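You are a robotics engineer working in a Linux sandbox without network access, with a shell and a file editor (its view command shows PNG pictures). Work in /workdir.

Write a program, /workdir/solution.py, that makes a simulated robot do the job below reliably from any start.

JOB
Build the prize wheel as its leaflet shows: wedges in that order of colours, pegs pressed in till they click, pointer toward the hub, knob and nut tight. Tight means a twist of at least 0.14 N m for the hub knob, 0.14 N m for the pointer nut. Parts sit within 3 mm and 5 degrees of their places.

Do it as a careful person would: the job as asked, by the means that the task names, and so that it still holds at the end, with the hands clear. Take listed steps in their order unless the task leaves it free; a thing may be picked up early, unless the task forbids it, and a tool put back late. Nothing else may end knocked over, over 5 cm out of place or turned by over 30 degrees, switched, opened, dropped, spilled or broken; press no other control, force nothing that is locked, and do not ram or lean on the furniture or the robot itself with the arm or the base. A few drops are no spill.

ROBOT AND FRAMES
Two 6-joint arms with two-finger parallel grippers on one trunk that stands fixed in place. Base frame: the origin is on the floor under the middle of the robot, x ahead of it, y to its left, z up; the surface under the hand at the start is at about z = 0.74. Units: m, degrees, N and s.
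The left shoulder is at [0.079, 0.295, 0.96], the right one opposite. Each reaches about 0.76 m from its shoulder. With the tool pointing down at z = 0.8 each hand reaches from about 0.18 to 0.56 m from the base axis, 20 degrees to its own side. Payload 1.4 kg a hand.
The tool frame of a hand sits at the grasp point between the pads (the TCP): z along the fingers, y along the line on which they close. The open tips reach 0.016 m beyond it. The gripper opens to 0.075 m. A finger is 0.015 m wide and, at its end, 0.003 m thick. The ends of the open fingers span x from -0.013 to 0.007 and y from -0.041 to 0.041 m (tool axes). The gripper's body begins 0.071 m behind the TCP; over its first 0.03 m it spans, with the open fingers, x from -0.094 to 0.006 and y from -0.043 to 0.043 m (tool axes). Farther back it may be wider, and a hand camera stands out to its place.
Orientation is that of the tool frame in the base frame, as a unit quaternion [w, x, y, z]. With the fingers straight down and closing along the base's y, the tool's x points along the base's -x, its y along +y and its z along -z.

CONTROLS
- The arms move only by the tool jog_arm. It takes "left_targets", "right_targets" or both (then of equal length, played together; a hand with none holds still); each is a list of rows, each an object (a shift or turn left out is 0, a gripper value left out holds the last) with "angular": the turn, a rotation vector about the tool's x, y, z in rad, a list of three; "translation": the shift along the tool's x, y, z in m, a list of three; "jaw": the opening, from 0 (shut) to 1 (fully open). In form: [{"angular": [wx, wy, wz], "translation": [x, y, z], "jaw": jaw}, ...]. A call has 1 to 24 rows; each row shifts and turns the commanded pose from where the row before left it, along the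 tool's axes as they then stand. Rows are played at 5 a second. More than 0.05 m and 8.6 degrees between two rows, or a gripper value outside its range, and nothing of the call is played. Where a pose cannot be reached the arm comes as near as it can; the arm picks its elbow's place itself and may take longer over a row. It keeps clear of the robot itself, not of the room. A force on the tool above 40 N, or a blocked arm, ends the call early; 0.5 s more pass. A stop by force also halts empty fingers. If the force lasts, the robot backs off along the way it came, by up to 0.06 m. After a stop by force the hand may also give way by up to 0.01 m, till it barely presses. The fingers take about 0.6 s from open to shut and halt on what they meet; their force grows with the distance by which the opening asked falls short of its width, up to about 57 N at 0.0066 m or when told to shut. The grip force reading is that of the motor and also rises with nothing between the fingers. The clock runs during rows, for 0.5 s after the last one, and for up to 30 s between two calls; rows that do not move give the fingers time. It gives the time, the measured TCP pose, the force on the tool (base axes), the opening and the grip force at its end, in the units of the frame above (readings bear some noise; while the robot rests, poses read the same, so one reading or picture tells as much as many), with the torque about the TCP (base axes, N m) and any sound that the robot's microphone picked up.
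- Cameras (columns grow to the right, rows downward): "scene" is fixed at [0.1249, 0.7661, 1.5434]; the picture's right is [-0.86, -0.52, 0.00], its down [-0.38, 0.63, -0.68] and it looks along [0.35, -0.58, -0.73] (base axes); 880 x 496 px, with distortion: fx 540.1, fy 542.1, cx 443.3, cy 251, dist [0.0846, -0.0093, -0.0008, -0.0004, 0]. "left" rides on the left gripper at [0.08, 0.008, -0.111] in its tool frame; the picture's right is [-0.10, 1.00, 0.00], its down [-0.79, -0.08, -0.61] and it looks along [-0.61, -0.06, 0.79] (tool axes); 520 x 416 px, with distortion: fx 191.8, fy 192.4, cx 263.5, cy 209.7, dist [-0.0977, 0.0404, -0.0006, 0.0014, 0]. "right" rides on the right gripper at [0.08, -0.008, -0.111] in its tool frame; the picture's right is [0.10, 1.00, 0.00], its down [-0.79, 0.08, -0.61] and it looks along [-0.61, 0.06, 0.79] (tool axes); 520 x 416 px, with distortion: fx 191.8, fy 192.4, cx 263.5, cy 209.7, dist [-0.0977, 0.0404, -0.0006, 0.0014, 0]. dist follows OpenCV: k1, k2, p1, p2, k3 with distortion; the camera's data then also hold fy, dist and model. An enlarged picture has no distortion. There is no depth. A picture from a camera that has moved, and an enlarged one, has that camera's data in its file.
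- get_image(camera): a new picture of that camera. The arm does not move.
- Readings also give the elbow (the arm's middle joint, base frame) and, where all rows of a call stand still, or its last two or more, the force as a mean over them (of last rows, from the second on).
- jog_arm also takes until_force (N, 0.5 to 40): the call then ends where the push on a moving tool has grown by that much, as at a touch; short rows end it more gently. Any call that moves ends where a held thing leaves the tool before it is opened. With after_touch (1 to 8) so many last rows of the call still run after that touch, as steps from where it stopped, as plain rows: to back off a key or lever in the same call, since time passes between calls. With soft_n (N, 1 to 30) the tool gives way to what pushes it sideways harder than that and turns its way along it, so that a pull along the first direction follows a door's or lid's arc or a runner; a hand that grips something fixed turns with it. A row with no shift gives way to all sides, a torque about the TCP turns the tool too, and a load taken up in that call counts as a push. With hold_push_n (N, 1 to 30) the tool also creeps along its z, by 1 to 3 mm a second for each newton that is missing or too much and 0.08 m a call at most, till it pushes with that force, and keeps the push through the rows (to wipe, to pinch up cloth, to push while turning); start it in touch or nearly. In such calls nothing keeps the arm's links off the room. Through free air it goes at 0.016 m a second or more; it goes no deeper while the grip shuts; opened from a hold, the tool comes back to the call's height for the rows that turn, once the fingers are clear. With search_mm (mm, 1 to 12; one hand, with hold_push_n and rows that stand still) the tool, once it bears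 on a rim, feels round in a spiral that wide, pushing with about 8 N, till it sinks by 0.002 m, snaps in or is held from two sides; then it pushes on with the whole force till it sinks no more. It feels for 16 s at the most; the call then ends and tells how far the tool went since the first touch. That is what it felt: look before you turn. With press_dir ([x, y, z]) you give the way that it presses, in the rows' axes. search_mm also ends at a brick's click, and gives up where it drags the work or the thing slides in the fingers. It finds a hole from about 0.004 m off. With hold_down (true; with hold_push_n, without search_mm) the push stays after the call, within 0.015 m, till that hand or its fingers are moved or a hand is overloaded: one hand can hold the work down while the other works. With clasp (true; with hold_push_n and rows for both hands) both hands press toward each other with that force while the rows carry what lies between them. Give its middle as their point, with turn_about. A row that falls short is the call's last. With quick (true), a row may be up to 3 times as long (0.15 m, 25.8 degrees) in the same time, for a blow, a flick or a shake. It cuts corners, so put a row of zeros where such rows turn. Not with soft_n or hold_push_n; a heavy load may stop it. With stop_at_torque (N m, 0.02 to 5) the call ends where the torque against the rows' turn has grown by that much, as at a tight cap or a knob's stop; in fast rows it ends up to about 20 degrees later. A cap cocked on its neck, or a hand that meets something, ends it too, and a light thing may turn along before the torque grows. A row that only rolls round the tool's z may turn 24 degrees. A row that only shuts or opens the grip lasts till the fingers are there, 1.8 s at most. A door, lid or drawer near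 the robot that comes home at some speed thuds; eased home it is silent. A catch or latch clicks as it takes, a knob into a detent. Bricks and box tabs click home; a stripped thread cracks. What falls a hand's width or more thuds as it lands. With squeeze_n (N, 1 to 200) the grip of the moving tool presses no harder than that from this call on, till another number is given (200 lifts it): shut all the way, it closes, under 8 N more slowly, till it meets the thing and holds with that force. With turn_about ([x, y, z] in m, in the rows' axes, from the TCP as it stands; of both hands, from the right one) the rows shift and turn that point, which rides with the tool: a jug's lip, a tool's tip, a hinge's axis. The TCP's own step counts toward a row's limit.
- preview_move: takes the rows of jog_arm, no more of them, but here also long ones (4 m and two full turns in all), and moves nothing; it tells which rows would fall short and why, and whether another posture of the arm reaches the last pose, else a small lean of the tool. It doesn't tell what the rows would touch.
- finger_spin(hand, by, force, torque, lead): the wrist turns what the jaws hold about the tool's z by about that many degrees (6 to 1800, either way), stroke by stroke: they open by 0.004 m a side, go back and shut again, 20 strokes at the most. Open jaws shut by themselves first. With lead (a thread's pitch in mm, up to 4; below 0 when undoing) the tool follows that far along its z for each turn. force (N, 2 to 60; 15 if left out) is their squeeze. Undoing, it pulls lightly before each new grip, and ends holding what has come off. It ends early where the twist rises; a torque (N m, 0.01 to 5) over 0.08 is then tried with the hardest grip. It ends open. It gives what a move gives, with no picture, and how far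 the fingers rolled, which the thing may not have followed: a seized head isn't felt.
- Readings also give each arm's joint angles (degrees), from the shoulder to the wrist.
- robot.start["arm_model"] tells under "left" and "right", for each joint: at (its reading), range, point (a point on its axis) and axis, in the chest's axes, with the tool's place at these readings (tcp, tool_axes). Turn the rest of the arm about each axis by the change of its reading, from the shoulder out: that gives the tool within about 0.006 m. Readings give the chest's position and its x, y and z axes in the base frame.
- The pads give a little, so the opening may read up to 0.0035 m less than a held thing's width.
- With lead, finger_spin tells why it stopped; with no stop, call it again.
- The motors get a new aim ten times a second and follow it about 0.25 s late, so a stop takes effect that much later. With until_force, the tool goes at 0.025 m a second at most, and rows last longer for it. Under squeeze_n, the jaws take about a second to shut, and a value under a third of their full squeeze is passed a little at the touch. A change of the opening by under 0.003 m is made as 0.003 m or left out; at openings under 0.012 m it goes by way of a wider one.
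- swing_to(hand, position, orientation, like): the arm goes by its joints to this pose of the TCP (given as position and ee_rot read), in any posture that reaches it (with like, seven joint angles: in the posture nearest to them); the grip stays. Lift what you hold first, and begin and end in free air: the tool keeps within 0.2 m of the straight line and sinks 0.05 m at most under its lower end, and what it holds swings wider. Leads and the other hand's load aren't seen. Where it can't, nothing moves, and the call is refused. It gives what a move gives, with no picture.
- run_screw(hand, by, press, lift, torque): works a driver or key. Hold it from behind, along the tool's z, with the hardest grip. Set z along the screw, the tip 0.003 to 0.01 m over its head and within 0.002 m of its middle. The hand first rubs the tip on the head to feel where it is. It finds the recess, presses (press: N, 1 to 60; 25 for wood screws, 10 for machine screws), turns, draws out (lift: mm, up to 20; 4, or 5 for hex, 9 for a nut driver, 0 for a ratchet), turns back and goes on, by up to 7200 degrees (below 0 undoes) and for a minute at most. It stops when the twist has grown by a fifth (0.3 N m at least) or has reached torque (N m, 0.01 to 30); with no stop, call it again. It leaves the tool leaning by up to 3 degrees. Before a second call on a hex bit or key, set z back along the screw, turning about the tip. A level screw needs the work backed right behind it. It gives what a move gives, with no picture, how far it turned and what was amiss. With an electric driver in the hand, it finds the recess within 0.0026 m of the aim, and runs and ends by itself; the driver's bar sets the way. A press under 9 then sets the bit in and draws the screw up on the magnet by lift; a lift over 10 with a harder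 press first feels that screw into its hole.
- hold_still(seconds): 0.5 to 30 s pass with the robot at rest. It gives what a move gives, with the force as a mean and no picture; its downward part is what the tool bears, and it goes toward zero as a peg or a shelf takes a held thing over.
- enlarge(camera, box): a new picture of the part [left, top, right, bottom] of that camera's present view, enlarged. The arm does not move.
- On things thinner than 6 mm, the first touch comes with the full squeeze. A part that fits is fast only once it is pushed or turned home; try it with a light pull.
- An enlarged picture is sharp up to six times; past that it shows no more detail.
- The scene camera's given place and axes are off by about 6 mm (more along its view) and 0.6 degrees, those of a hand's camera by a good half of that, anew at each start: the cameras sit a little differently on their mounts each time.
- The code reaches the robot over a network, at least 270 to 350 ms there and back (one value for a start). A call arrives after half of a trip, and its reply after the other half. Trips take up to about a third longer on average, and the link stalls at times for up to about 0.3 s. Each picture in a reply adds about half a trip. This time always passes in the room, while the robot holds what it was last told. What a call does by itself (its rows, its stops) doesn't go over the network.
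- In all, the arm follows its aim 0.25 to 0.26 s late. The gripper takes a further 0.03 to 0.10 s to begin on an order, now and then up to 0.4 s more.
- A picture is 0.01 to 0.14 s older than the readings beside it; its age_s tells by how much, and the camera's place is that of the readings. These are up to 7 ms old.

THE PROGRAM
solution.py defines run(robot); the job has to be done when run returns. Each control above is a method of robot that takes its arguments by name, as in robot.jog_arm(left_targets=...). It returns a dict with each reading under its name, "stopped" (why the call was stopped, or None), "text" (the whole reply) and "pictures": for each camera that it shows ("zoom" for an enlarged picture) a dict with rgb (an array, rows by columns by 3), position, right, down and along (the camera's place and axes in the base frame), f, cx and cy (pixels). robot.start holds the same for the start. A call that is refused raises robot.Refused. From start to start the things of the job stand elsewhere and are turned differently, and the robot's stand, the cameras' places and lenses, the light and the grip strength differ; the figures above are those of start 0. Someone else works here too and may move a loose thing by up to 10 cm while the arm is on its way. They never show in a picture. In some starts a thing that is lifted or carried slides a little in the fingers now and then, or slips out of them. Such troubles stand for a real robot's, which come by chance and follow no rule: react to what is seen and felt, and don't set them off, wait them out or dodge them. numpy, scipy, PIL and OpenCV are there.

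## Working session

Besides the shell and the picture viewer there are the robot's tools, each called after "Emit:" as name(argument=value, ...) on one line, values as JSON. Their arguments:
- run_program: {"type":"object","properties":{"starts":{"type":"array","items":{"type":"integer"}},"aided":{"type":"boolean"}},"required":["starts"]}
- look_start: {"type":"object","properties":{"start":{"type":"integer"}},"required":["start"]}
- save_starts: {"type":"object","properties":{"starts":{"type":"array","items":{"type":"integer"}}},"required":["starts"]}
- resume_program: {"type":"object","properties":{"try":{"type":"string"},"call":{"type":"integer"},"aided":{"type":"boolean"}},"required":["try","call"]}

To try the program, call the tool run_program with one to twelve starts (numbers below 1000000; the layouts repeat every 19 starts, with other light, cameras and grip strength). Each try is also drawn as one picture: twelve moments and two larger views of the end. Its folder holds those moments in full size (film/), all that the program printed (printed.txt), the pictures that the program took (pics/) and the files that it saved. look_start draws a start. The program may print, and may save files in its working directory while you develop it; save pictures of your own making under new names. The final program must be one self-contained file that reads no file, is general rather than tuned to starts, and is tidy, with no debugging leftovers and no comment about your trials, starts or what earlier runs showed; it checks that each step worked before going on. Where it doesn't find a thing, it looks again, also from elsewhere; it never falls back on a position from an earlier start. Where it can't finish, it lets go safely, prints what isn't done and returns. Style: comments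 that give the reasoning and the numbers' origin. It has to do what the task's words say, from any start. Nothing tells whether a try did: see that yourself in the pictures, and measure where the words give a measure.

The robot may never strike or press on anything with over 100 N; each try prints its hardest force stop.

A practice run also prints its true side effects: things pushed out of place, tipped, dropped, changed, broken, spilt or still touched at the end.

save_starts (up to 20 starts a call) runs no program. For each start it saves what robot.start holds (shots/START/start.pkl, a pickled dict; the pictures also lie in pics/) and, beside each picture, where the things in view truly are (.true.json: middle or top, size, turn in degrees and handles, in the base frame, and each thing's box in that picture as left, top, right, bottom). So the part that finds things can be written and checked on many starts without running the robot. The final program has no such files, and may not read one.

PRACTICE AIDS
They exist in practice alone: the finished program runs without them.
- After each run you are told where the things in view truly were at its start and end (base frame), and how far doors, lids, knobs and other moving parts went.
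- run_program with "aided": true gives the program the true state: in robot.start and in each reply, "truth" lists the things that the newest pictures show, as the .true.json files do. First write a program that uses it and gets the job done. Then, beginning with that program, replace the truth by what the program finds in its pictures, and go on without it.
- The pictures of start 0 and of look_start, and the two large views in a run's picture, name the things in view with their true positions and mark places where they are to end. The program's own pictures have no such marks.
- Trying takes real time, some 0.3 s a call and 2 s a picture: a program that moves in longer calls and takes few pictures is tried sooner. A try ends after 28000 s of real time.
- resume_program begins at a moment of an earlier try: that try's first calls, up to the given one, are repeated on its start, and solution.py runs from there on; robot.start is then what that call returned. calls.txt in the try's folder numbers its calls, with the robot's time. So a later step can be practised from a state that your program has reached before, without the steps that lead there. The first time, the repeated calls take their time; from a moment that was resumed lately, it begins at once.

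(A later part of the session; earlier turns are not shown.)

```bash
cd /workdir/dev/src; cat 62_model.py 70_hands.py
```

```text
# ---------------------------------------------------------------------------------------------
# The state of the work
# ---------------------------------------------------------------------------------------------

HOLE_RADIUS = 62 * MM
SPINS = turn(2, np.arange(0, 360, 15) * DEG)
# Where each part sits on the stand, and how far above that it slips onto its shaft or into its hole.
SEATS = {"bearing": (0, 20.8, 63.7), "disc": (0, 32.8, 51.7), "collar": (0, 64.8, 19.7), "knob": (0, 74.8, 9.7),
         "post": (ROD_X, 20.3, 79.7), "pointer": (ROD_X, 80.3, 19.7), "nut": (ROD_X, 90.3, 9.7)}
WEDGE_SEAT, WEDGE_ENTRY, PEG_SEAT, PEG_ENTRY = 12 * MM, 12 * MM, 3 * MM, 21 * MM    # over the disc's underside
# A peg drops only until its tip meets the narrow hole in the disc; the fingers let go a little above that.
PEG_PROUD, PEG_RELEASE = 8.5 * MM, 12.5 * MM


class Bench:
    """Where everything is believed to be."""

    def __init__(self, arms):
        self.arms, self.parts = arms, kit()
        self.stand, self.disc = self.parts["stand"], self.parts["disc"]
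        self.inside = self.fixtures = None
        self.floor = 0.0
        self.reserved = np.zeros(MAP_SIZE, bool)    # kept free for the stand

    def placed(self, but=()):
        return [part for part in self.parts.values() if part.pose is not None and part not in but]

    def obstacles(self, but=()):
        return Obstacles(self.fixtures, self.placed(but))

    def room(self, obstacles):
        """For each cell, how far it is to the next thing or to the table's edge."""
        free = scipy.ndimage.distance_transform_edt((obstacles.heights == 0) & ~self.reserved) * CELL
        return np.minimum(free, self.inside - 10 * MM)

    def wheel(self):
        return [part for part in self.placed() if part.fitted and part.shape in (DISC, WEDGE, PEG)]

    def assembly(self):
        return [self.stand] + [part for part in self.placed([self.stand]) if part.fitted]

    def height_of(self, part):
        """Of the stand, or of the disc on it, as first measured from many sides."""
        return self.floor + (SEATS["disc"][1] * MM if part is self.disc else 0.0)

    def move_together(self, parts, pose):
        """Puts the first of these parts at pose, and the others with it."""
        change = pose @ inverse(parts[0].pose)
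        for part in parts:
            part.pose = change @ part.pose

    def seats(self, part):
        """The poses in which the part is where it belongs, and its way down to them."""
        if part.shape is WEDGE:
            first = next((other for other in self.wheel() if other.shape is WEDGE), None)
            if first is None:
                return self.free_holes(WEDGE) @ shift(z=WEDGE_SEAT), WEDGE_ENTRY
            onward = WEDGE_COLOURS.index(part.colour) - WEDGE_COLOURS.index(first.colour)
            slot = np.rint(yaw_of(inverse(self.disc.pose) @ first.pose) / (60 * DEG)) + onward
            return (self.disc.pose @ turn(2, slot * 60 * DEG) @ shift(HOLE_RADIUS, 0, WEDGE_SEAT))[None], WEDGE_ENTRY
        if part.shape is PEG:
            return (self.free_holes(PEG)[:, None] @ shift(z=PEG_SEAT) @ SPINS).reshape(-1, 4, 4), PEG_ENTRY
        x, z, entry = np.array(SEATS[part.name]) * MM
        # The pointer's tip is on its -x, where the hub is; the disc may have any turn.
        return self.stand.pose @ shift(x, 0, z) @ (SPINS[:1] if part.shape is POINTER else SPINS), entry

    def free_holes(self, shape):
        holes = self.disc.pose @ turn(2, np.arange(6) * 60 * DEG) @ shift(HOLE_RADIUS)
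        filled = [place_of(part.pose) for part in self.wheel() if part.shape is shape]
        return np.array([hole for hole in holes if all(apart(place_of(hole), f) > 0.02 for f in filled)])

    def plan(self, part):
        """The next move that brings the part nearer to its seat."""
        obstacles, (goals, entry) = self.obstacles([part]), self.seats(part)
        lift = PEG_RELEASE - 3 * MM if part.shape is PEG else 0.0
        costs = stroke_costs if part.shape in (KNOB, NUT) else grip_costs
        finish = costs(self.arms, obstacles, part.rest, shift(z=lift) @ goals, entry - lift + 0.02)
        return first_leg(self.arms, obstacles, self.room(obstacles), part, finish, goals)

    def choose_site(self):
        """A pose for the stand where knob and nut can be turned from straight above, the table it
        needs on the way and there, and the parts that lie on that."""
        home, loose = self.stand.pose, self.placed([self.stand])
        edge = carry(home, along_lines(*np.array([mirrored(STAND_PLATE, 0), np.roll(mirrored(STAND_PLATE, 0), 1, 0)]) * MM,
                                       4 * MM)[0])
        moves = at_height(np.mgrid[-0.24:0.01:0.01, -0.12:0.125:0.01].reshape(2, -1).T, 0.0)
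        sites = upright(moves) @ home
        cost = np.zeros(len(sites))
        for name in ("knob", "nut"):
            x, z, _ = np.array(SEATS[name]) * MM
            cost += stroke_costs(self.arms, None, TURNING, sites @ shift(x, 0, z)).min((0, 2))
        cost += 8 * np.maximum(np.max([apart(place_of(sites), arm.chain.base) for arm in self.arms], 0) - 0.5, 0)
        swept = edge + moves[:, None, None] * np.linspace(0, 1, 25)[:, None, None]
        cost[(grown(self.fixtures, 6 * MM)[cell_of(swept[:, 2:])] > 0).any((1, 2))] = np.inf
        cost[self.inside[cell_of(swept[:, -1])].min(1) < 6 * MM] = np.inf
        in_way = []
        for part in loose:
            away = scipy.ndimage.distance_transform_edt(plan_of(part.shape, part.pose) == 0) * CELL
            near = away[cell_of(swept)].min(2)
            in_way.append((near[:, 2:].min(1) < 7 * MM) | (near[:, -1] < 14 * MM)
                          | (away[cell_of(place_of(sites))] < 0.09))
            cost += in_way[-1] * (0.3 + 5 * part.shape.size)
        k = cost.argmin()
        if np.isinf(cost[k]):
            raise Trouble("there is no place for the stand within reach")
        needed = np.any([plan_of(STAND, upright(moves[k] * share) @ home) > 0 for share in np.linspace(0, 1, 9)], 0)
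        needed = grown(needed | (apart(CELLS, place_of(sites[k])) < 0.08), 10 * MM)
        return sites[k], needed, [part for part, blocks in zip(loose, in_way) if blocks[k]]

    def plan_aside(self, part, site):
        """A move that gets the part out of the stand's way, to where it is handy later."""
        obstacles = self.obstacles([part])
        # What matters of its seat is about where it is and which way up.
        goals = site @ shift(ROD_X * MM * (part.name in ("post", "pointer", "nut")), 0, 0.06) @ SPINS
        goals = goals[:1] if part.shape is POINTER else goals
        finish = grip_costs(self.arms, None, part.rest, goals)
        return first_leg(self.arms, obstacles, self.room(obstacles), part, finish, goals, direct=False)
# ---------------------------------------------------------------------------------------------
# Looking, taking and putting
# ---------------------------------------------------------------------------------------------

HOVER = 45 * MM     # over a grip: near enough for a sharp look, and the open fingers hide nothing
SQUEEZE = 35        # N
Load = collections.namedtuple("Load", "part pose width trim")    # pose in tool axes; the trim without it


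def flattened(pose, height):
    return upright(at_height(place_of(pose), height), yaw_of(pose))


def box_around(point, size):
    return point + size * np.array(list(itertools.product((-1, 1), repeat=3)))


class Hands:
    """Moves one arm at a time, while the other waits at its side."""

    def __init__(self, robot):
        self.arms = [Arm(robot, side) for side in SIDES]
        self.bench = Bench(self.arms)
        self.arm, self.load = self.arms[0], None

    def park(self):
        side = np.sign(self.arm.chain.base[1])
        self.travel(hand_pose([0.25, 0.42 * side, 0.25], 0.3 * side, 0.0), FULL_GAP)

    def use(self, arm):
        if arm is not self.arm:
            self.park()
            self.arm = arm

    def travel(self, goal, gap=None):
        """Straight up as far as needed, across by the joints, and straight down to the goal."""
        arm, obstacles = self.arm, self.bench.obstacles()
        load = self.load and carry(self.load.pose, skin(self.load.part.shape.solids, 8 * MM))
        for ease, floor in itertools.product((2, 1, 0), np.arange(0.04, 0.27, 0.02)):
            ends = [shift(z=max(floor - pose[2, 3], 0)) @ pose for pose in (arm.pose, goal)]
            up = arm.line(arm.pose, ends[0], 30 * MM)
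            down = arm.line(goal, ends[1], 30 * MM)[::-1]
            across = arm.chain.pose(np.vstack([up[-1], arm.chain.steps(up[-1], down[0], 15 * MM)]))
            if obstacles.clears(across, max(arm.gap, gap or 0), ease, load).all():
                break
        else:
            raise Trouble("the hand has no free way")
        note('travel', arm.side, 'ease', ease, 'floor', floor, level=1 + (ease == 2))  # dev
        if not arm.sweep([*up, *down, arm.chain.joints(goal)], gap):
            raise Trouble("the arm was stopped on its way")
        arm.settle(goal, 10 * MM)

    def look_round(self, point, size, count=3):
        """Pictures of a place from several sides, as steep as the arm allows."""
        arm, pictures = self.arm, []
        sides, slants = np.mgrid[-60:61:20, 5:66:10].reshape(2, -1) * DEG
        heading = np.arctan2(*(point - arm.chain.base)[1::-1])
        # The fingers hide the middle of the view; it is free 15 degrees off the tool's axis.
        sight = np.array([-np.sin(15 * DEG), 0, np.cos(15 * DEG)])
        tools = (hand_pose(point, heading + sides, slants - 15 * DEG)
                 @ shift(*(-max(0.24, 2.2 * size) * sight - place_of(arm.mount()))))
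        tools = np.vstack([shift(z=rise) @ tools for rise in (0.0, 0.04)])
        worth = np.exp(-strain(arm, tools, 0.0)) * self.bench.obstacles().clears(tools, FULL_GAP, 2)
        while len(pictures) < count and worth.max() > 0:
            tool = tools[worth.argmax()]
            self.travel(tool, FULL_GAP)
            pictures.append(arm.picture(point + size * np.array([[1, 0, 0], [-1, 0, 0], [0, 1, 0], [0, -1, 0]])))
            eyes = place_of(tools @ arm.mount())
            worth *= np.minimum(length(eyes - place_of(tool @ arm.mount())) / 0.15, 1) ** 2
        return pictures

    def screens(self, picture, but=()):
        """What may stand between the camera and the thing looked at."""
        things = [(part.shape, part.pose) for part in self.bench.placed(but)]
        things = [thing for thing in things if apart(place_of(thing[1]), place_of(picture.pose)) < 0.35]
        if self.load and self.load.part not in but:
            things.append((self.load.part.shape, picture.tool @ self.load.pose))
        return [(picture.hand, picture.tool)] + things

    def spot(self, part, spread):
        """A close look at a part. Returns where it is seen, and how sure it is that this is the part."""
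        picture = self.arm.picture(box_around(carry(part.pose, part.shape.corners).mean(0), 0.3 * part.shape.size + 6 * MM))
        seen = observe(picture, part.shape, part.pose, spread, self.screens(picture, [part]))
        merit = seen.quality * colour_fit([picture], part.shape, seen.pose, part.colour)
        show(picture, 'spot ' + part.name, part.shape, part.pose, seen, merit)  # dev
        return seen.pose, merit

    def sight(self, parts, point, size, yaw):
        """A look round this point at parts of the assembly that move as one; yaw is their doubt in degrees."""
        bench = self.bench
        picture = self.arm.picture(box_around(point, size))
        pose, shape = flattened(parts[0].pose, bench.height_of(parts[0])), joined(parts)
        seen = observe(picture, shape, pose, spread_of(0.25, yaw, 2, 0.6), self.screens(picture, parts))
        show(picture, 'sight ' + parts[0].name, shape, parts[0].pose, seen, 0)  # dev
        if seen.quality < 0.35:
            raise Trouble(f"the {parts[0].name} is not where it was")
        # The wheel and the stand turn each by itself, but share the axle.
        step = shift(*at_height(place_of(seen.pose) - place_of(parts[0].pose), 0.0))
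        for part in bench.assembly():
            part.pose = part.pose if part in parts else step @ part.pose
        bench.move_together(parts, seen.pose)

    def opening(self, tool, width, part):
        """How wide the fingers may open round the part, with the tool there."""
        wide, narrow = opened(width, OPENINGS)
        return wide if self.bench.obstacles([part]).clears(tool, wide, 1) else narrow

    def reach_for(self, part, tool, gap):
        """Down from above until the open fingers are round the part."""
        arm = self.arm
        top = carry(part.pose, part.shape.corners)[:, 2].max()
        tips = carry(tool, hand_shape(0).corners)[:, 2].min()
        over = shift(z=np.clip(top - tips + 5 * MM, 0, HOVER)) @ tool
        arm.glide(over, 12 * MM, jaw=gap)
        arm.settle(over, 1.5 * MM)
        arm.glide(tool, 5 * MM)
        note('reach', part.name, (place_of(arm.pose) - place_of(tool)) / MM)  # dev
        if length(place_of(arm.pose) - place_of(tool)) > 2.2 * MM:
            arm.settle(tool, 1.5 * MM)
        if length(place_of(arm.pose) - place_of(tool)) > 4 * MM:
            raise Trouble(f"the fingers did not get round the {part.name}")

    def take(self, part, grip):
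        arm, width, hold = self.arm, part.rest.widths[grip], part.rest.grips[grip]
        gap = self.opening(part.pose @ hold, width, part)
        self.travel(shift(z=HOVER) @ part.pose @ hold, gap)
        pose, merit = self.spot(part, spread_of(0.5, 0.3 / max(part.shape.size, 0.05), 2.5, 0.8))
        if merit < 0.3:
            part.lose()
            raise Trouble(f"the {part.name} is not where it was")
        part.pose = pose
        part.pose = part.footing @ part.rest.pose
        self.reach_for(part, part.pose @ hold, gap)
        arm.grip(0.0, SQUEEZE)
        note('gap', arm.gap / MM, 'of', width / MM)  # dev
        # The pads give by up to 3.5 mm.
        if not -4.5 * MM < arm.gap - width < 1.5 * MM:
            arm.grip(gap)
            raise Trouble(f"the fingers did not close on the {part.name}")
        # The fingers have centred the part between them and turned it square to them.
        held = inverse(arm.pose) @ part.pose
        held = shift(y=inverse(hold)[1, 3] - held[1, 3]) @ held
        self.load, part.pose = Load(part, held, arm.gap, arm.trim), None

    def check_load(self):
        """Looks how the part sits in the fingers."""
        arm, (part, held, width, _) = self.arm, self.load
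        if arm.gap < width - 4 * MM:
            self.load = None
            raise Trouble(f"the {part.name} slipped out of the fingers")
        picture = arm.picture(carry(arm.pose @ held, 1.15 * part.shape.corners - 0.15 * part.shape.corners.mean(0)))
        # Between the pads it can slide and swing, but hardly move along their closing line.
        axes = np.kron(np.eye(2), picture.tool[:3, :3])
        firm, loose = (axes @ np.diag(np.r_[np.multiply(turns, DEG), np.multiply(shifts, MM)] ** 2) @ axes.T
                       for turns, shifts in (((1, 2, 2), (0.8, 0.8, 0.8)), ((2, 7, 4), (3.5, 1.2, 3.5))))
        hand = [(picture.hand, picture.tool)]
        seen = observe(picture, part.shape, picture.tool @ held, firm, hand)
        show(picture, 'held ' + part.name, part.shape, picture.tool @ held, seen, 0)  # dev
        for _ in range(3):
            other = observe(picture, part.shape, seen.pose, loose, hand)
            if other.quality < seen.quality + 0.05:
                break
            seen = other
            show(picture, 'SLID ' + part.name, part.shape, picture.tool @ held, seen, 0)  # dev
        if seen.quality < 0.4:
            raise Trouble(f"the {part.name} has shifted in the fingers")
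        self.load = self.load._replace(pose=inverse(picture.tool) @ seen.pose)
        arm.tip = place_of(self.load.pose)
        note('  change in tool axes', difference(self.load.pose, held)[:3] / DEG, difference(self.load.pose, held)[3:] / MM, 'gap', arm.gap / MM)  # dev

    def height_over(self, goal):
        """How far the held part still is above this pose."""
        return (self.arm.pose @ self.load.pose)[2, 3] - goal[2, 3]

    def lower(self, goal, most=6):
        """Down to the goal in steps so short that the soft arm cannot push hard; where the part
        sticks, with up to so many newtons more. Returns the height that is left."""
        arm, tool, push = self.arm, goal @ inverse(self.load.pose), 0.0
        left = self.height_over(goal)
        while push <= most and left > 1.2 * MM:
            before = left
            arm.glide(shift(z=max(before - 16 * MM, -0.5 * MM * most)) @ tool, 5 * MM, push)
            left = self.height_over(goal)
            note('lower', before / MM, '->', left / MM, 'push', push, (place_of(arm.pose @ self.load.pose) - place_of(goal))[:2] / MM, arm.force[2])  # dev
            if before - left < min(5 * MM, 0.5 * before):
                push += 3
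        return left

    def let_go(self, pose):
        """Leaves the held part at this pose and draws the hand up."""
        arm, load = self.arm, self.load
        self.load, load.part.pose, arm.tip, arm.trim = None, pose, np.zeros(3), load.trim
        arm.grip(self.opening(arm.pose, load.width + 2 * MM, load.part))
        arm.glide(shift(z=HOVER) @ arm.pose)

    def put_down(self, goal):
        part = self.load.part
        self.travel(shift(z=20 * MM) @ goal @ inverse(self.load.pose))
        self.check_load()
        self.lower(goal)
        self.let_go(self.arm.pose @ self.load.pose)

    def slide(self, parts, hold, width, path):
        """Takes the first of these parts, with the tool at hold in its axes, and leads it through these poses."""
        arm, part = self.arm, parts[0]
        gap = opened(width, OPENINGS[1] if part.fitted else OPENINGS[0])
        self.reach_for(part, part.pose @ hold, gap)
        arm.grip(0.0, SQUEEZE)
        if abs(arm.gap - width) > 4.5 * MM:
            raise Trouble(f"the fingers did not close on the {part.name}")
        held = inverse(arm.pose) @ part.pose
        for pose in path:
            arm.glide(pose @ hold, 8 * MM)
        # The drag bends the soft arm; so much farther it has to aim.
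        arm.glide(nudged(pose @ hold, difference(pose @ hold, arm.pose)), 5 * MM)
        note('slid', difference(arm.pose @ held, path[-1]) * 1000)  # dev
        self.bench.move_together(parts, flattened(arm.pose @ held, part.pose[2, 3]))
        arm.grip(gap)
        arm.glide(shift(z=HOVER + 0.01) @ arm.pose)

    def shoulder_line(self, tool):
        """Joint angles at this pose, and the turn of the shoulder alone that lowers the load by a metre.

        However the shoulder jerks, the load then keeps to a known arc, and is not pushed aside.
        """
        q = self.arm.chain.joints(tool)
        return q, np.eye(6)[1] / -self.arm.chain.jacobian(q, place_of(tool @ self.load.pose))[5, 1]

    def probe(self, goal, entry, enough):
        """Tries to slip the held part onto its shaft or into its hole, which begins entry above the goal."""
        arm = self.arm
        q, per_metre = self.shoulder_line(shift(z=entry - 1 * MM) @ goal @ inverse(self.load.pose))
        start = arm.chain.pose(q - 7 * MM * per_metre)
        arm.glide(start)
        arm.settle(start, 0.8 * MM)
        start = arm.spare_heading(arm.chain.joints(start)[None])[0]
        # Friction takes up to 11 mm of the command; what is left pushes with 7 N at the most.
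        for first, last in ((8, 21), (22, 25), (26, 29)):
            arm.send([arm.aim(start + depth * MM * per_metre) for depth in range(first, last, 2)])
            sunk = entry - self.height_over(goal)
            note('probe sunk', sunk / MM, (place_of(arm.pose @ self.load.pose) - place_of(goal))[:2] / MM, arm.force)  # dev
            if sunk > 4 * MM:
                break
        return sunk > enough

    def comes_up(self):
        """Whether the held part follows a pull of some 3 N, which is half the weight of the stand."""
        arm, height = self.arm, self.arm.pose[2, 3]
        q, per_metre = self.shoulder_line(arm.pose)
        arm.send([arm.aim(q - rise * MM * per_metre) for rise in (0, 4, 7, 9, 11, 13, 13)])
        note('pull rise', (arm.pose[2, 3] - height) / MM, arm.force)  # dev
        return arm.pose[2, 3] - height > 3.5 * MM
```

```bash
cd /workdir/dev/src; cat 75_fitting.py 80_job.py; cat ../spy.py ../build.py ../ed.py ../x6.py ../log.sh
```

```text
# ---------------------------------------------------------------------------------------------
# Fitting the parts
# ---------------------------------------------------------------------------------------------

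CLUTCH = 8    # N of squeeze: the fingers slip on knob or nut at about the twist that is wanted


class Fitter(Hands):

    def sight_wheel(self):
        self.sight(self.bench.wheel(), place_of(self.bench.stand.pose) + 0.045 * UP, np.array([0.08, 0.08, 0.03]), 4)

    def sight_seat(self, part, entry):
        """A last look, from the hand that will do the work, at what the part goes onto."""
        bench = self.bench
        fixed = [other for other in bench.assembly() if other not in bench.wheel()]
        if part.shape in (WEDGE, PEG, COLLAR, KNOB):
            self.sight_wheel()
        elif part.shape is DISC:
            self.sight(fixed, place_of(bench.stand.pose) + 0.045 * UP, np.array([0.08, 0.08, 0.03]), 1)
        else:
            self.sight(fixed, entry, 0.035, 1)

    def lay_wedge(self, goal, entry):
        """The ribs leave no play at the seat, but they flare: down farther out, then in toward the hub."""
        arm, outside, to_tool = self.arm, goal @ shift(3 * MM), inverse(self.load.pose)
        arm.glide(shift(z=entry + 4 * MM) @ outside @ to_tool)
        arm.settle(shift(z=entry + 4 * MM) @ outside @ to_tool, 1 * MM)
        if self.lower(outside) > 2.5 * MM:
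            return False
        arm.glide(shift(z=-1 * MM) @ goal @ shift(-5 * MM) @ to_tool, 2 * MM)
        note('wedge in', difference(self.arm.pose @ self.load.pose, goal) * 1000)  # dev
        return True

    def slip_on(self, goal, entry):
        if not self.probe(goal, entry, 4 * MM):
            return False
        if self.load.part.shape is PEG:
            return self.lower(shift(z=PEG_RELEASE) @ goal, 0) < 4 * MM
        return self.lower(goal) < 2.5 * MM

    def start_thread(self, goal, entry):
        """Knob and nut sink only 2 mm before they meet the thread; after one stroke it holds them."""
        arm = self.arm
        if not self.probe(goal, entry, 1 * MM):
            return False
        arm.grip(0.0, CLUTCH * 1.5)
        arm.follow(shift(z=self.height_over(goal)) @ goal @ STROKE @ inverse(self.load.pose), 2)
        note('first stroke', (place_of(arm.pose @ self.load.pose) - place_of(goal)) / MM, arm.moment[2] * 1000)  # dev
        if self.comes_up():
            arm.grip(0.0, SQUEEZE)
            return False
        return True

    def fit(self, part, goal):
        """Brings the held part to its seat."""
        bench, entry = self.bench, self.bench.seats(part)[1]
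        anchor = bench.disc if part.shape in (WEDGE, PEG) else bench.stand
        seat = inverse(anchor.pose) @ goal
        for _ in range(4):
            self.travel(shift(z=entry + 0.025) @ anchor.pose @ seat @ inverse(self.load.pose))
            self.check_load()
            self.sight_seat(part, place_of(anchor.pose @ seat) + entry * UP)
            goal = anchor.pose @ seat
            if {WEDGE: self.lay_wedge, KNOB: self.start_thread, NUT: self.start_thread}.get(part.shape, self.slip_on)(goal, entry):
                break
            self.arm.glide(shift(z=entry + 0.025 - self.height_over(goal)) @ self.arm.pose)
        else:
            raise Trouble(f"the {part.name} does not go in")
        part.fitted = True
        self.let_go(shift(z=self.height_over(goal) * (part.shape in (PEG, KNOB, NUT))) @ goal)
        self.spot(part, spread_of(2, 4, 1, 3))

    def press(self, peg):
        """Takes a peg that stands in its hole by the head, and pushes it down until it clicks."""
        bench, disc = self.bench, self.bench.disc
        seat = flattened(inverse(disc.pose) @ peg.pose, PEG_SEAT)
        costs = grip_costs(self.arms, bench.obstacles([peg]), PEG_HEAD, (disc.pose @ seat)[None])[:, 0]
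        side, grip = np.unravel_index(costs.argmin(), costs.shape)
        note('PRESS', peg.name, SIDES[side], costs.min())  # dev
        if np.isinf(costs.min()):
            raise Trouble(f"no hand can press the {peg.name}")
        self.use(self.arms[side])
        arm, hold = self.arm, PEG_HEAD.grips[grip]
        gap = self.opening(disc.pose @ seat @ hold, PEG_HEAD.widths[grip], peg)
        self.travel(shift(z=HOVER) @ peg.pose @ hold, gap)
        self.sight_wheel()
        self.spot(peg, spread_of(2, 1, 1, 2))
        self.reach_for(peg, peg.pose @ hold, gap)
        arm.grip(0.0)
        note('gap', arm.gap / MM)  # dev
        arm.heard, arm.tip = "", place_of(inverse(hold) @ shift(z=0.03))
        home = disc.pose @ seat @ hold
        for push in (6, 14, 21, 26, 30, 33, 36):
            arm.glide(home, 3 * MM, push)
            note('push', push, difference(arm.pose, home)[:3] / DEG, difference(arm.pose, home)[3:] / MM, arm.force)  # dev
            if "snap" in arm.heard:
                break
        arm.glide(home, 3 * MM)
        peg.pose, peg.fast, arm.tip = disc.pose @ seat, "snap" in arm.heard, np.zeros(3)
        arm.grip(gap)
        arm.glide(shift(z=HOVER) @ arm.pose)
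        self.sight_wheel()
        self.spot(peg, spread_of(2, 1, 1, 3))

    def screw(self, part):
        """Runs a knob or nut that has caught its thread down to its seat, and tightens it."""
        bench = self.bench
        seat = shift(z=3 * MM) @ bench.seats(part)[0][0]    # halfway down the thread
        costs = stroke_costs(self.arms, bench.obstacles([part]), part.rest, seat[None])[:, 0]
        side, grip = np.unravel_index(costs.argmin(), costs.shape)
        note('SCREW', part.name, SIDES[side], costs.min())  # dev
        if np.isinf(costs.min()):
            raise Trouble(f"no hand can turn the {part.name}")
        self.use(self.arms[side])
        arm, hold, width = self.arm, part.rest.grips[grip], part.rest.widths[grip]
        gap = opened(width, 8 * MM)
        self.travel(shift(z=HOVER) @ seat @ hold, gap)
        self.sight_seat(part, place_of(seat))
        tools = shift(z=3 * MM) @ bench.seats(part)[0][0] @ STROKE @ hold
        self.reach_for(part, tools[0], gap)
        note('joints', arm.joints / DEG)  # dev
        for k in range(70):
            miss = place_of(arm.pose) - place_of(tools[0])
            arm.grip(0.0, CLUTCH)
            arm.follow(tools)
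            note('stroke', k, miss / MM, (place_of(arm.pose) - place_of(tools[-1])) / MM, 'gap', arm.gap / MM, 'Mz %.0f' % (arm.moment[2] * 1000))  # dev
            if abs(arm.gap - width) > 4.5 * MM:
                raise Trouble(f"the fingers did not close on the {part.name}")
            if arm.moment[2] > 0.17:
                break
            arm.grip(gap)
            arm.follow(tools[::-1])
            if length(place_of(arm.pose) - place_of(tools[0])) > 3.5 * MM:
                arm.settle(tools[0], 1.5 * MM)
        return tools, gap
# ---------------------------------------------------------------------------------------------
# The job
# ---------------------------------------------------------------------------------------------

# Views of the table for the left hand (mirrored for the right): x, y, height, heading, tilt. They
# also move every joint widely, which the calibration needs.
SURVEY = [(0.30, 0.42, 0.24, 0, 0), (0.42, 0.50, 0.19, -20, 15), (0.55, 0.36, 0.21, 10, 17),
          (0.42, 0.35, 0.18, -70, 45), (0.36, 0.33, 0.19, 0, -15), (0.40, 0.25, 0.29, -55, 20),
          (0.50, 0.20, 0.19, 10, 15), (0.30, 0.17, 0.23, 50, 5), (0.50, 0.10, 0.23, -10, 30),
          (0.38, 0.08, 0.19, -100, -15), (0.46, -0.02, 0.22, -15, 35), (0.32, 0.05, 0.26, -20, 15),
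          (0.40, 0.22, 0.18, -15, 55)]


class Job(Fitter):

    def find(self, plan, parts):
        bench, kinds = self.bench, collections.defaultdict(list)
        for part in sorted(parts, key=lambda part: -part.shape.size):
            kinds[part.shape, part.colour].append(part)
        for alike in kinds.values():
            for merit, pose, rest in plan.candidates(alike[0], len(alike), bench.placed()):
                if alike and merit > 0.3 and not is_taken(alike[0].shape, pose, bench.placed()):
                    part = alike.pop(0)
                    part.pose, part.rest = pose, rest

    def take_stock(self, pictures):
        bench, parts = self.bench, list(self.bench.parts.values())
        for arm in self.arms:
            arm.table_shade = table_shade([picture for picture in pictures if picture.arm is arm])
        self.find(Plan(pictures, 0.0, 7), [part for part in parts if part.shape.size > 0.09])
        level(self.arms, pictures, parts)
        for part in parts:
            part.pose = None
        self.find(Plan(pictures), parts)
        level(self.arms, pictures, parts)
        bench.inside, bench.fixtures = table_and_fixtures(pictures, bench.placed())

    def search(self, part):
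        self.use(min(self.arms, key=lambda arm: apart(arm.chain.base, part.last_seen) - 0.1 * (arm is self.arm)))
        self.find(Plan(self.look_round(at_height(part.last_seen, 0.0), 0.13)), [part])
        note('SEARCH', part.name, part.pose is not None and place_of(part.pose) / MM)  # dev

    def move_aside(self, part, leg):
        self.use(leg.arm)
        self.take(part, leg.grip)
        self.put_down(leg.goal)

    def bring_stand(self):
        bench, stand = self.bench, self.bench.stand
        site, bench.reserved, in_way = bench.choose_site()
        while in_way:
            legs = [bench.plan_aside(part, site) for part in in_way]
            k = np.argmin([leg.cost for leg in legs])
            self.move_aside(in_way.pop(k), legs[k])
            checkpoint(self)  # dev
        costs = grip_costs(self.arms, bench.obstacles([stand]), stand.rest, np.array([stand.pose, site])).sum(1)
        side, grip = np.unravel_index(costs.argmin(), costs.shape)
        self.use(self.arms[side])
        hold = stand.rest.grips[grip]
        self.travel(shift(z=HOVER + 0.01) @ stand.pose @ hold, opened(0.01, OPENINGS[0]))
        self.sight([stand], place_of(stand.pose), 0.08, 1)
        self.slide([stand], hold, stand.rest.widths[grip], [site])
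        self.sight([stand], place_of(stand.pose), 0.08, 4)
        bench.reserved[:] = False

    def step(self, parts):
        bench = self.bench
        while parts := [part for part in parts if not part.fitted]:
            legs = [bench.plan(part) for part in parts]
            k = np.argmin([leg.cost for leg in legs])
            part, leg = parts[k], legs[k]
            note('PLAN', part.name, leg.arm.side, 'cost', leg.cost, 'final', leg.final, 'tilt', (np.pi - lean_of(part.pose @ part.rest.grips[leg.grip])) / DEG)  # dev
            if np.isinf(leg.cost):
                raise Trouble(f"no hand can bring the {part.name} to its place")
            self.use(leg.arm)
            try:
                self.take(part, leg.grip)
            except Trouble:
                self.search(part)
                continue
            self.fit(part, leg.goal) if leg.final else self.put_down(leg.goal)
            if part.fitted and part.shape is PEG:
                self.press(part)
            checkpoint(self)  # dev
import pickle, time, os
np.set_printoptions(suppress=True, precision=3, linewidth=220)
class Spy:
    """dev wrapper: counts calls"""
    def __init__(s, robot, n=0):
        s.robot = robot; s.start = robot.start; s.Refused = robot.Refused; s.n = n; s.truth = None; s.spent = 0
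    def __getattr__(s, name):
        if name.startswith('__') or name == 'robot': raise AttributeError(name)
        f = getattr(s.robot, name)
        def call(**kw):
            s.n += 1; t = time.time()
            r = f(**kw); s.spent += time.time() - t
            if 'truth' in r: s.truth = r['truth']; log_truth(r['truth'])
            return r
        return call
    def __getstate__(s): return {'n': s.n, 'start': s.start, 'spent': s.spent}
    def __setstate__(s, d): s.__dict__.update(d)
SEEN = []
def log_truth(t):
    t = t['things'] if isinstance(t, dict) else t; out = []; first = not SEEN
    for o in t:
        v = np.r_[np.array(o['centre']) * 1000 - [0, 0, 740], o.get('yaw', 0), o.get('tilt', 0)]; name = o['name'].split()[-1]
        if name in ('bearing', 'collar', 'post') or (name == 'peg' and v[4] < 20): v[3] = 0
        near = [k for k, (n, u) in enumerate(SEEN) if n == name and np.abs(u - v)[:3].max() < 8]
        if near and (np.abs(SEEN[near[-1]][1] - v) <= [2, 2, 1, 2, 1]).all(): continue
        for k in near[::-1]: SEEN.pop(k)
        SEEN.append((name, v)); out.append('%s(%d,%d,%d y%d t%d)' % (name, *np.rint(v)))
    if out: note('T', *out, level=1 + first)
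class _P(pickle.Pickler):
    def reducer_override(s, o):
        if isinstance(o, type) and o.__name__ in globals() and globals()[o.__name__] is o: return (eval, ('NAMES[%r]' % o.__name__,))
        return NotImplemented
def save(name, obj):
    with open(name, 'wb') as f: _P(f).dump(obj)
def load(name):
    import builtins; builtins.NAMES = globals()
    with open(name, 'rb') as f: return pickle.load(f)
def survey_of(s):
    import glob
    r, arms, P = load(glob.glob(f'/workdir/runs/01[456]_start{s}/survey.pkl')[0])
    for a in arms: a.command = a.chain.seat @ a.command
    for p in P: p.locate(p.joints - p.motors - p.play - p.arm.bend(p.motors))
    return r, arms, P
DEV = {'level': 1, 'n': 0, 'pics': [], 'robot': None, 'ck': 0}
def fmt(v):
    if isinstance(v, (float, np.floating)): return '%.2f' % v
    if isinstance(v, np.ndarray): return '[' + ' '.join('%.1f' % u for u in v.ravel()) + ']'
    return str(v)
def note(*a, level=1):
    if level > 1: a = ('~', *a)
    line = '#%d ' % (DEV['robot'].n if DEV['robot'] else 0) + ' '.join(map(fmt, a))
    with open('log.txt', 'a') as f: f.write(line + '\n')
def show(picture, name, shape, before, seen, merit):
    d = difference(seen.pose, before)
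    note(name, 'q', seen.quality, 'merit', float(merit), d[:3] / DEG, d[3:] / MM)
    im = picture.rgb.copy()
    for u, v in drawn_lines(picture, shape, seen.pose, [(picture.hand, picture.tool)])[0]: cv2.circle(im, (int(u * 16), int(v * 16)), 12, (0, 255, 0), -1, cv2.LINE_AA, 4)
    n = DEV['robot'].n
    cv2.putText(im, '%d %s %.2f' % (n, name, seen.quality), (4, 20), 0, .7, (255, 255, 0), 2)
    os.makedirs('fits', exist_ok=True); cv2.imwrite('fits/%04d.jpg' % n, im[:, :, ::-1])
def checkpoint(job):
    for a in job.arms: a.reply = None
    os.makedirs('ck', exist_ok=True); B = job.bench
    state = dict(arms=[{k: v for k, v in a.__dict__.items() if k not in ('robot', 'lens')} for a in job.arms], arm=job.arms.index(job.arm),
                 parts={k: (p.pose, p.rests.index(p.rest), p.fitted, {u: v for u, v in p.__dict__.items() if u not in ('name', 'shape', 'colour', 'period', 'rests', 'rest', 'pose', 'fitted')}) for k, p in B.parts.items()},
                 bench={k: (v.astype(np.float16) if getattr(v, 'dtype', None) in (np.float32, np.float64) and v.shape == MAP_SIZE else v) for k, v in B.__dict__.items() if k not in ('arms', 'parts', 'stand', 'disc')},
                 load=job.load and (job.load.part.name, *job.load[1:]), lens=[{k: v for k, v in a.lens.items() if k != 'rgb'} for a in job.arms],
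                 rest={k: v for k, v in job.__dict__.items() if k not in ('arms', 'arm', 'bench', 'load')})
    save('ck/%d.pkl' % DEV['robot'].n, state); note('CHECKPOINT')
def restore(robot, run, n):
    s = load(f'/workdir/runs/{run}/ck/{n}.pkl'); robot = DEV['robot'] = Spy(robot, n)
    job = Job.__new__(Job); job.arms = []; job.__dict__.update(s['rest'])
    for d, lens in zip(s['arms'], s['lens']):
        a = Arm.__new__(Arm); a.__dict__.update(d); a.robot = robot; a.heard = ''; a.tip = d.get('tip', np.zeros(3)); a.trim = a.trim * ('tip' in d); a.lens = dict(lens, rgb=np.zeros((416, 520, 3), np.uint8)); job.arms.append(a)
    job.arm = job.arms[s['arm']]; B = job.bench = Bench(job.arms)
    B.__dict__.update({k: (v.astype(np.float32) if getattr(v, 'dtype', None) == np.float16 else v) for k, v in s['bench'].items()})
    for k, (pose, rest, fitted, more) in s['parts'].items(): p = B.parts[k]; p.pose, p.rest, p.fitted = pose, p.rests[rest], fitted; p.__dict__.update(more)
    job.load = s['load'] and Load(B.parts[s['load'][0]], *s['load'][1:])
    return job
def after_survey(robot, s):
    old, arms, P = survey_of(s); robot = DEV['robot'] = Spy(robot, old.n)
    for a in arms: a.robot = robot; a.tip = np.zeros(3); a.heard = ''
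    job = Job.__new__(Job); job.arms = arms; job.arm = arms[1]; job.load = None; job.bench = Bench(arms)
    job.take_stock(P); checkpoint(job)
    return job
def run(robot):
    import traceback
    try: main(robot)
    except Exception: note(traceback.format_exc()[-900:]); print('failed')
    note('END')
import sys,glob
src=[open(f).read().rstrip('\n') for f in sorted(glob.glob('/workdir/dev/src/*.py'))]
src+=[open(f).read().rstrip('\n') for f in sys.argv[1:]]
open('/workdir/solution.py','w').write('\n\n\n'.join(src)+'\n')
def sub(f,a,b):
    f='/workdir/dev/'+f; s=open(f).read(); assert s.count(a)==1,(f,a,s.count(a)); open(f,'w').write(s.replace(a,b))
def between(f,a,b,new):
    f='/workdir/dev/'+f; s=open(f).read(); i=s.index(a); j=s.index(b,i) if b else len(s); open(f,'w').write(s[:i]+new+s[j:])
def main(robot):
    job = restore(robot, '030_start1', 372); P = job.bench.parts; B = job.bench; arm = job.arm
    knob = P['knob']; goal = B.seats(knob)[0][0]
    job.step([knob])
    tools, gap = job.screw(knob)
    arm.grip(gap); arm.follow(tools[::-1]); checkpoint(job)
    arm.grip(0.0); t = arm.pose; axis = upright(place_of(goal))
    for a in np.arange(0, 14, 1.):
        q = arm.chain.joints(axis @ turn(2, -a * DEG) @ inverse(axis) @ t)
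        arm.send([arm.aim(q + arm.give(8), np.eye(6)[5] * np.sign(q[5] - arm.chain.joints(t)[5]))])
        note('twist', a, difference(arm.pose, t)[:3] / DEG, difference(arm.pose, t)[3:] / MM, arm.force, 'Mz %.0f' % (arm.moment[2] * 1000))
        if arm.moment[2] > .36: break
    arm.grip(gap); arm.glide(shift(z=HOVER) @ arm.pose); knob.pose = goal
    job.spot(knob, spread_of(1, 20, 1, 3)); job.sight_wheel(); checkpoint(job)
# usage: log.sh run [from] [to] [exclude regex]
awk -F'[# ]' -v a=${2:-0} -v b=${3:-99999} '!/^#/ || ($2>=a && $2<=b)' /workdir/runs/$1*/log.txt | grep -v "~\|change in${4:+\|$4}" | sed 's/ trim.*//; s/ merit 0.00//' | cut -c1-150 | awk '{printf "%s; ", $0} /CHECK/{print ""} END{print ""}' | sed 's/; #[0-9]* /; /g'
```

```bash
cd /workdir; cat dev/x7.py; ls runs | tail -8; cat runs/035*/log.txt | head -30; cat runs/035*/calls.txt | tail -5 | cut -c1-400; bash dev/log.sh 033 372 | cut -c1-6000
```

```text
def main(robot):
    robot = DEV['robot'] = Spy(robot)
    arm = Arm(robot, 'right')
    p = np.array([.40, -.15, .2]); h0 = np.arctan2(*(p - arm.chain.base)[1::-1])
    def measure(name, T):
        arm.sweep([arm.chain.joints(T)])
        E = []
        for k in range(2):
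            arm.send(arm.aim(arm.chain.joints(T)) + SHAKE * np.ones(6) + np.outer(SHAKE[:, 1], [.5, 0, 0, 0, 0, 0])); E.append(difference(arm.pose, T))
        E = np.mean(E, 0); note(name, T[:3, :3].T @ E[:3] / DEG, T[:3, :3].T @ E[3:] / MM)
    T = hand_pose(p, h0 + 30 * DEG, 0)
    measure('start', T)
    for k in range(10): arm.take_reading(robot.jog_arm(right_targets=[{'angular': [0, 0, .0004], 'translation': [.00004, 0, 0]}] * 24))
    measure('tiny rows: expect 5.5 deg, 9.6 mm', T)
    def cycles(name, step):
        U = T @ rigid(np.array(step[:3]) * DEG, np.array(step[3:]) * MM); q = arm.chain.joints(np.array([U, T]))
        for k in range(2): arm.send(np.tile(arm.aim(q[0]), (1, 1)).tolist() * 0 + [arm.aim(v) for v in q] * 12)
        measure(name, T)
    cycles('roll+shift', [0, 0, 7, 20, 0, 0])
    cycles('roll+pitch', [0, 4, 6, 0, 0, 0])
    cycles('pitch+shift', [0, 3, 0, 0, 0, 10])
    for k in range(30): arm.take_reading(robot.jog_arm(right_targets=[{}]))
    measure('empty calls', T)
028_start1
029_start1
030_start1
031_start1
032_start1
033_start1
034_start1
035_start1
#3 start [-0.1 0.2 0.2] [0.8 -0.2 0.7]
#16 tiny rows: expect 5.5 deg, 9.6 mm [-0.1 0.2 4.6] [0.3 1.2 1.3]
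#21 roll+shift [-0.2 0.3 4.7] [0.1 -1.1 2.2]
#26 roll+pitch [-0.2 0.2 4.5] [-0.7 -1.1 3.2]
#31 pitch+shift [-0.1 0.3 4.4] [-2.1 -0.9 3.0]
#64 empty calls [-0.1 0.3 4.3] [-1.8 -0.7 3.0]
#64 END
60 160.1 s jog_arm
61 161.1 s jog_arm
62 162.6 s jog_arm
63 165.8 s jog_arm
64 169.0 s jog_arm
#372 PLAN knob right cost 2.62 final True tilt 0.11; spot knob q 0.86 merit 0.85 [0.2 0.1 -11.8] [0.9 0.9 -1.4]; settle [0.5 0.2 -1.2]; reach knob [-0.4 -0.1 1.4]; gap 28.90 of 29.00; held knob q 0.83 [-0.1 0.2 -0.2] [0.7 1.0 -0.8]; sight disc q 0.66 [0.1 -0.1 -0.1] [-0.2 -0.1 -0.2]; settle [1.1 0.6 -1.0]; settle [-1.4 -2.0 -0.7]; settle [-0.4 -0.6 -2.0]; probe sunk 3.06 [0.2 0.4] [-0.2 1.6 2.5]; probe sunk 3.51 [0.2 0.5] [-9.6 -4.6 1.4]; probe sunk 3.36 [0.4 0.6] [0.0 2.5 5.3]; first stroke [0.7 0.1 6.7] 100.00; pull rise 1.21 [0.7 0.4 -4.6]; spot knob q 0.73 merit 0.53 [0.5 0.1 -14.3] [0.7 0.1 -0.8]; CHECKPOINT; 
#397 SCREW knob right 2.66; sight disc q 0.66 [-0.0 -0.0 0.2] [-0.9 -0.7 -0.1]; settle [-2.6 -2.0 -1.0]; settle [1.3 -0.3 1.5]; reach knob [0.7 -2.3 1.1]; settle [-0.5 -1.1 -2.4]; joints [30.6 47.1 70.3 63.6 -1.6 -108.3]; stroke 0 [-0.5 -1.1 -2.4] [0.5 -1.0 -2.2] gap 29.30 Mz 70; settle [1.6 -1.0 1.6]; settle [1.5 -1.2 0.2]; settle [0.0 -2.6 -1.5]; settle [-0.4 -2.4 0.7]; settle [1.3 -1.4 -0.0]; settle [0.6 -1.4 -0.0]; stroke 1 [0.6 -1.4 -0.0] [0.4 -1.5 0.3] gap 29.40 Mz 90; settle [2.2 -1.1 2.8]; settle [0.7 -2.1 -0.6]; settle [-0.4 -3.1 -2.9]; settle [1.0 -3.1 0.7]; settle [-0.6 -2.3 -1.3]; settle [1.4 -1.5 0.9]; stroke 2 [1.4 -1.5 0.9] [0.6 -2.5 0.7] gap 29.40 Mz 90; settle [1.2 -3.4 0.1]; settle [2.2 -2.2 -0.4]; settle [1.8 -3.6 0.7]; settle [1.1 -2.5 0.0]; settle [1.3 -3.1 -0.3]; settle [0.8 -1.9 0.5]; stroke 3 [0.8 -1.9 0.5] [1.1 -2.2 1.6] gap 29.40 Mz 70; settle [1.0 -3.5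 0.3]; settle [1.0 -2.5 0.0]; settle [2.0 -4.1 -1.6]; settle [3.0 -1.6 0.9]; settle [1.8 -3.2 -0.2]; settle [0.3 -2.2 -0.1]; stroke 4 [0.3 -2.2 -0.1] [0.9 -1.8 0.4] gap 29.50 Mz 100; settle [1.6 -3.6 0.5]; settle [1.2 -3.3 0.9]; settle [0.5 -3.9 -0.6]; settle [1.9 -3.0 -1.4]; settle [2.6 -4.2 1.6]; settle [1.3 -3.2 1.0]; stroke 5 [1.3 -3.2 1.0] [0.7 -4.7 1.6] gap 29.30 Mz 90; settle [1.5 -4.2 0.7]; settle [1.3 -3.1 -0.7]; settle [1.9 -4.0 0.4]; settle [2.1 -3.1 0.8]; settle [3.7 -1.5 2.9]; settle [2.1 -3.5 0.5]; stroke 6 [2.1 -3.5 0.5] [0.2 -5.7 0.1] gap 29.40 Mz 30; settle [0.8 -3.6 -1.3]; settle [1.4 -3.7 -0.1]; settle [2.3 -5.1 -0.4]; settle [2.1 -3.0 1.0]; settle [2.4 -3.5 2.8]; settle [1.3 -4.3 1.0]; stroke 7 [1.3 -4.3 1.0] [0.6 -6.6 1.1] gap 29.30 Mz 100; settle [2.7 -3.8 -0.4]; settle [1.3 -3.5 1.8]; settle [1.3 -4.2 -0.1]; settle [2.2 -2.8 2.4]; settle [2.8 -4.1 0.3]; settle [0.4 -3.9 -2.3]; stroke 8 [0.4 -3.9 -2.3] [0.8 -5.3 -1.1] gap 29.40 Mz 110; settle [1.6 -4.8 0.4]; settle [1.7 -4.4 -0.4]; settle [2.6 -4.4 1.9]; settle [1.6 -3.9 0.1]; settle [3.1 -3.8 0.4]; settle [1.8 -4.8 -1.6]; stroke 9 [1.8 -4.8 -1.6] [1.2 -9.6 -1.3] gap 29.60 Mz 140; settle [3.6 -5.1 -0.6]; settle [2.3 -5.5 1.3]; settle [2.4 -4.1 0.9]; settle [2.1 -5.9 -2.4]; settle [3.4 -5.2 -0.2]; settle [2.5 -5.8 0.5]; stroke 10 [2.5 -5.8 0.5] [0.3 -7.5 0.5] gap 29.60 Mz 100; settle [2.7 -6.4 0.0]; settle [2.5 -6.1 -1.8]; settle [4.3 -4.4 3.8]; settle [2.1 -5.7 0.8]; settle [2.6 -5.3 -0.7]; settle [3.2 -5.0 -1.5]; stroke 11 [3.2 -5.0 -1.5] [-0.0 -8.7 -1.6] gap 29.40 Mz 110; settle [3.4 -6.1 -0.3]; settle [2.4 -6.6 -0.3]; settle [2.7 -5.7 0.3]; settle [2.6 -6.1 -0.1]; settle [2.5 -5.6 0.5]; settle [3.3 -5.1 0.8]; stroke 12 [3.3 -5.1 0.8] [-0.1 -11.3 2.7] gap 29.10 Mz 60; settle [2.8 -7.4 -0.6]; settle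 [3.5 -6.4 -1.8]; settle [2.9 -6.1 1.3]; settle [3.7 -5.6 1.9]; settle [2.7 -6.0 0.9]; settle [2.1 -6.4 0.1]; stroke 13 [2.1 -6.4 0.1] [-0.2 -10.3 0.1] gap 29.10 Mz 120; settle [3.4 -6.4 -0.7]; settle [2.8 -5.2 1.2]; settle [3.2 -5.3 -1.2]; settle [3.0 -5.0 1.4]; settle [1.8 -5.8 0.1]; settle [2.2 -5.6 -0.6]; stroke 14 [2.2 -5.6 -0.6] [0.5 -7.7 -0.1] gap 29.30 Mz 80; settle [2.2 -5.7 0.5]; settle [2.8 -4.7 0.0]; settle [1.6 -5.7 -0.9]; settle [1.2 -4.6 0.2]; settle [3.2 -5.3 -0.7]; settle [1.6 -6.2 0.3]; stroke 15 [1.6 -6.2 0.3] [-0.0 -8.9 0.9] gap 29.40 Mz 50; settle [2.8 -6.2 -0.4]; settle [2.8 -4.7 -0.2]; settle [1.0 -4.8 -1.1]; settle [2.7 -5.0 1.2]; settle [2.7 -5.0 1.5]; settle [2.1 -5.2 -0.6]; stroke 16 [2.1 -5.2 -0.6] [0.7 -10.7 -0.2] gap 29.10 Mz 100; settle [3.1 -5.4 0.7]; settle [2.4 -5.2 -1.4]; settle [1.4 -5.8 -0.1]; settle [2.3 -5.2 -0.0]; settle [1.7 -5.5 -1.7]; settle [2.8 -4.8 -0.0]; stroke 17 [2.8 -4.8 -0.0] [-0.1 -9.3 0.2] gap 29.30 Mz 110; settle [3.4 -6.0 -0.4]; settle [1.1 -6.4 -1.2]; settle [2.5 -5.5 0.7]; settle [2.4 -6.0 0.6]; settle [2.5 -5.9 0.2]; settle [2.9 -5.4 3.3]; stroke 18 [2.9 -5.4 3.3] [-0.1 -8.2 2.8] gap 29.50 Mz 40; settle [2.2 -6.3 0.1]; settle [2.6 -5.5 -0.4]; settle [1.5 -6.0 2.2]; settle [2.9 -5.0 1.0]; settle [1.9 -4.2 -0.4]; settle [2.8 -6.9 -0.1]; stroke 19 [2.8 -6.9 -0.1] [-0.5 -10.5 0.1] gap 29.10 Mz 100; settle [3.7 -5.5 0.4]; settle [3.1 -5.8 -0.2]; settle [0.8 -6.5 1.0]; settle [1.0 -6.1 -1.1]; settle [2.2 -5.5 1.0]; settle [2.5 -6.0 1.1]; stroke 20 [2.5 -6.0 1.1] [0.1 -9.7 1.0] gap 29.10 Mz 80; settle [2.4 -6.7 -1.7]; settle [3.0 -5.8 0.2]; settle [2.8 -5.4 0.6]; settle [2.7 -5.2 0.6]; settle [2.5 -4.9 0.4]; settle [2.1 -5.4 -1.7]; stroke 21 [2.1 -5.4 -1.7] [-0.1 -8.5 -1.7] gap 29.50 Mz 80; settle [3.6 -5.5 1.8]; settle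 [2.2 -4.9 -0.2]; settle [2.4 -5.2 -0.7]; settle [0.9 -5.4 -1.1]; settle [2.8 -4.9 0.7]; settle [1.9 -4.9 -0.0]; stroke 22 [1.9 -4.9 -0.0] [-0.1 -7.9 -0.1] gap 29.40 Mz 90; settle [1.8 -6.0 -0.2]; settle [3.6 -4.8 -0.9]; settle [1.7 -6.0 -1.4]; settle [2.1 -6.0 0.7]; settle [3.4 -5.1 -0.2]; settle [2.6 -5.6 -0.3]; stroke 23 [2.6 -5.6 -0.3] [-0.3 -8.8 0.8] gap 29.10 Mz 120; settle [2.7 -6.0 0.2]; settle [2.9 -5.5 1.1]; settle [3.9 -5.0 0.1]; settle [2.3 -5.8 -2.3]; settle [4.2 -4.8 0.6]; settle [3.4 -5.2 1.1]; stroke 24 [3.4 -5.2 1.1] [-0.5 -10.9 2.3] gap 28.90 Mz 130; settle [3.7 -6.4 -0.8]; settle [2.4 -6.9 1.3]; settle [4.5 -5.6 0.9]; settle [3.0 -6.4 -0.9]; settle [4.3 -5.7 -0.8]; settle [2.8 -6.9 -1.6]; stroke 25 [2.8 -6.9 -1.6] [-0.6 -10.0 -0.5] gap 29.30 Mz 80; settle [3.0 -7.4 -0.7]; settle [3.0 -6.6 -0.5]; settle [3.8 -6.2 0.1]; settle [3.9 -6.4 2.4]; settle [2.0 -6.8 -0.5]; settle [1.8 -7.1 -0.0]; stroke 26 [1.8 -7.1 -0.0] [-0.5 -10.2 -0.1] gap 29.10 Mz 90; settle [4.0 -6.3 1.5]; settle [2.0 -6.3 -0.4]; settle [2.4 -5.7 -1.5]; settle [3.3 -5.3 1.8]; settle [1.4 -6.4 -0.6]; settle [3.1 -5.5 0.2]; stroke 27 [3.1 -5.5 0.2] [-0.4 -11.2 0.3] gap 29.10 Mz 90; settle [3.0 -6.9 -0.8]; settle [4.0 -5.9 -0.1]; settle [3.5 -6.1 -0.4]; settle [2.3 -5.5 1.2]; settle [2.2 -5.5 1.1]; settle [3.2 -4.8 1.0]; stroke 28 [3.2 -4.8 1.0] [-0.8 -10.1 0.6] gap 29.10 Mz 100; settle [2.7 -5.8 0.8]; settle [2.3 -5.6 0.1]; settle [2.5 -5.5 -0.1]; settle [1.9 -5.6 -0.9]; settle [2.6 -5.6 -0.3]; settle 
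```

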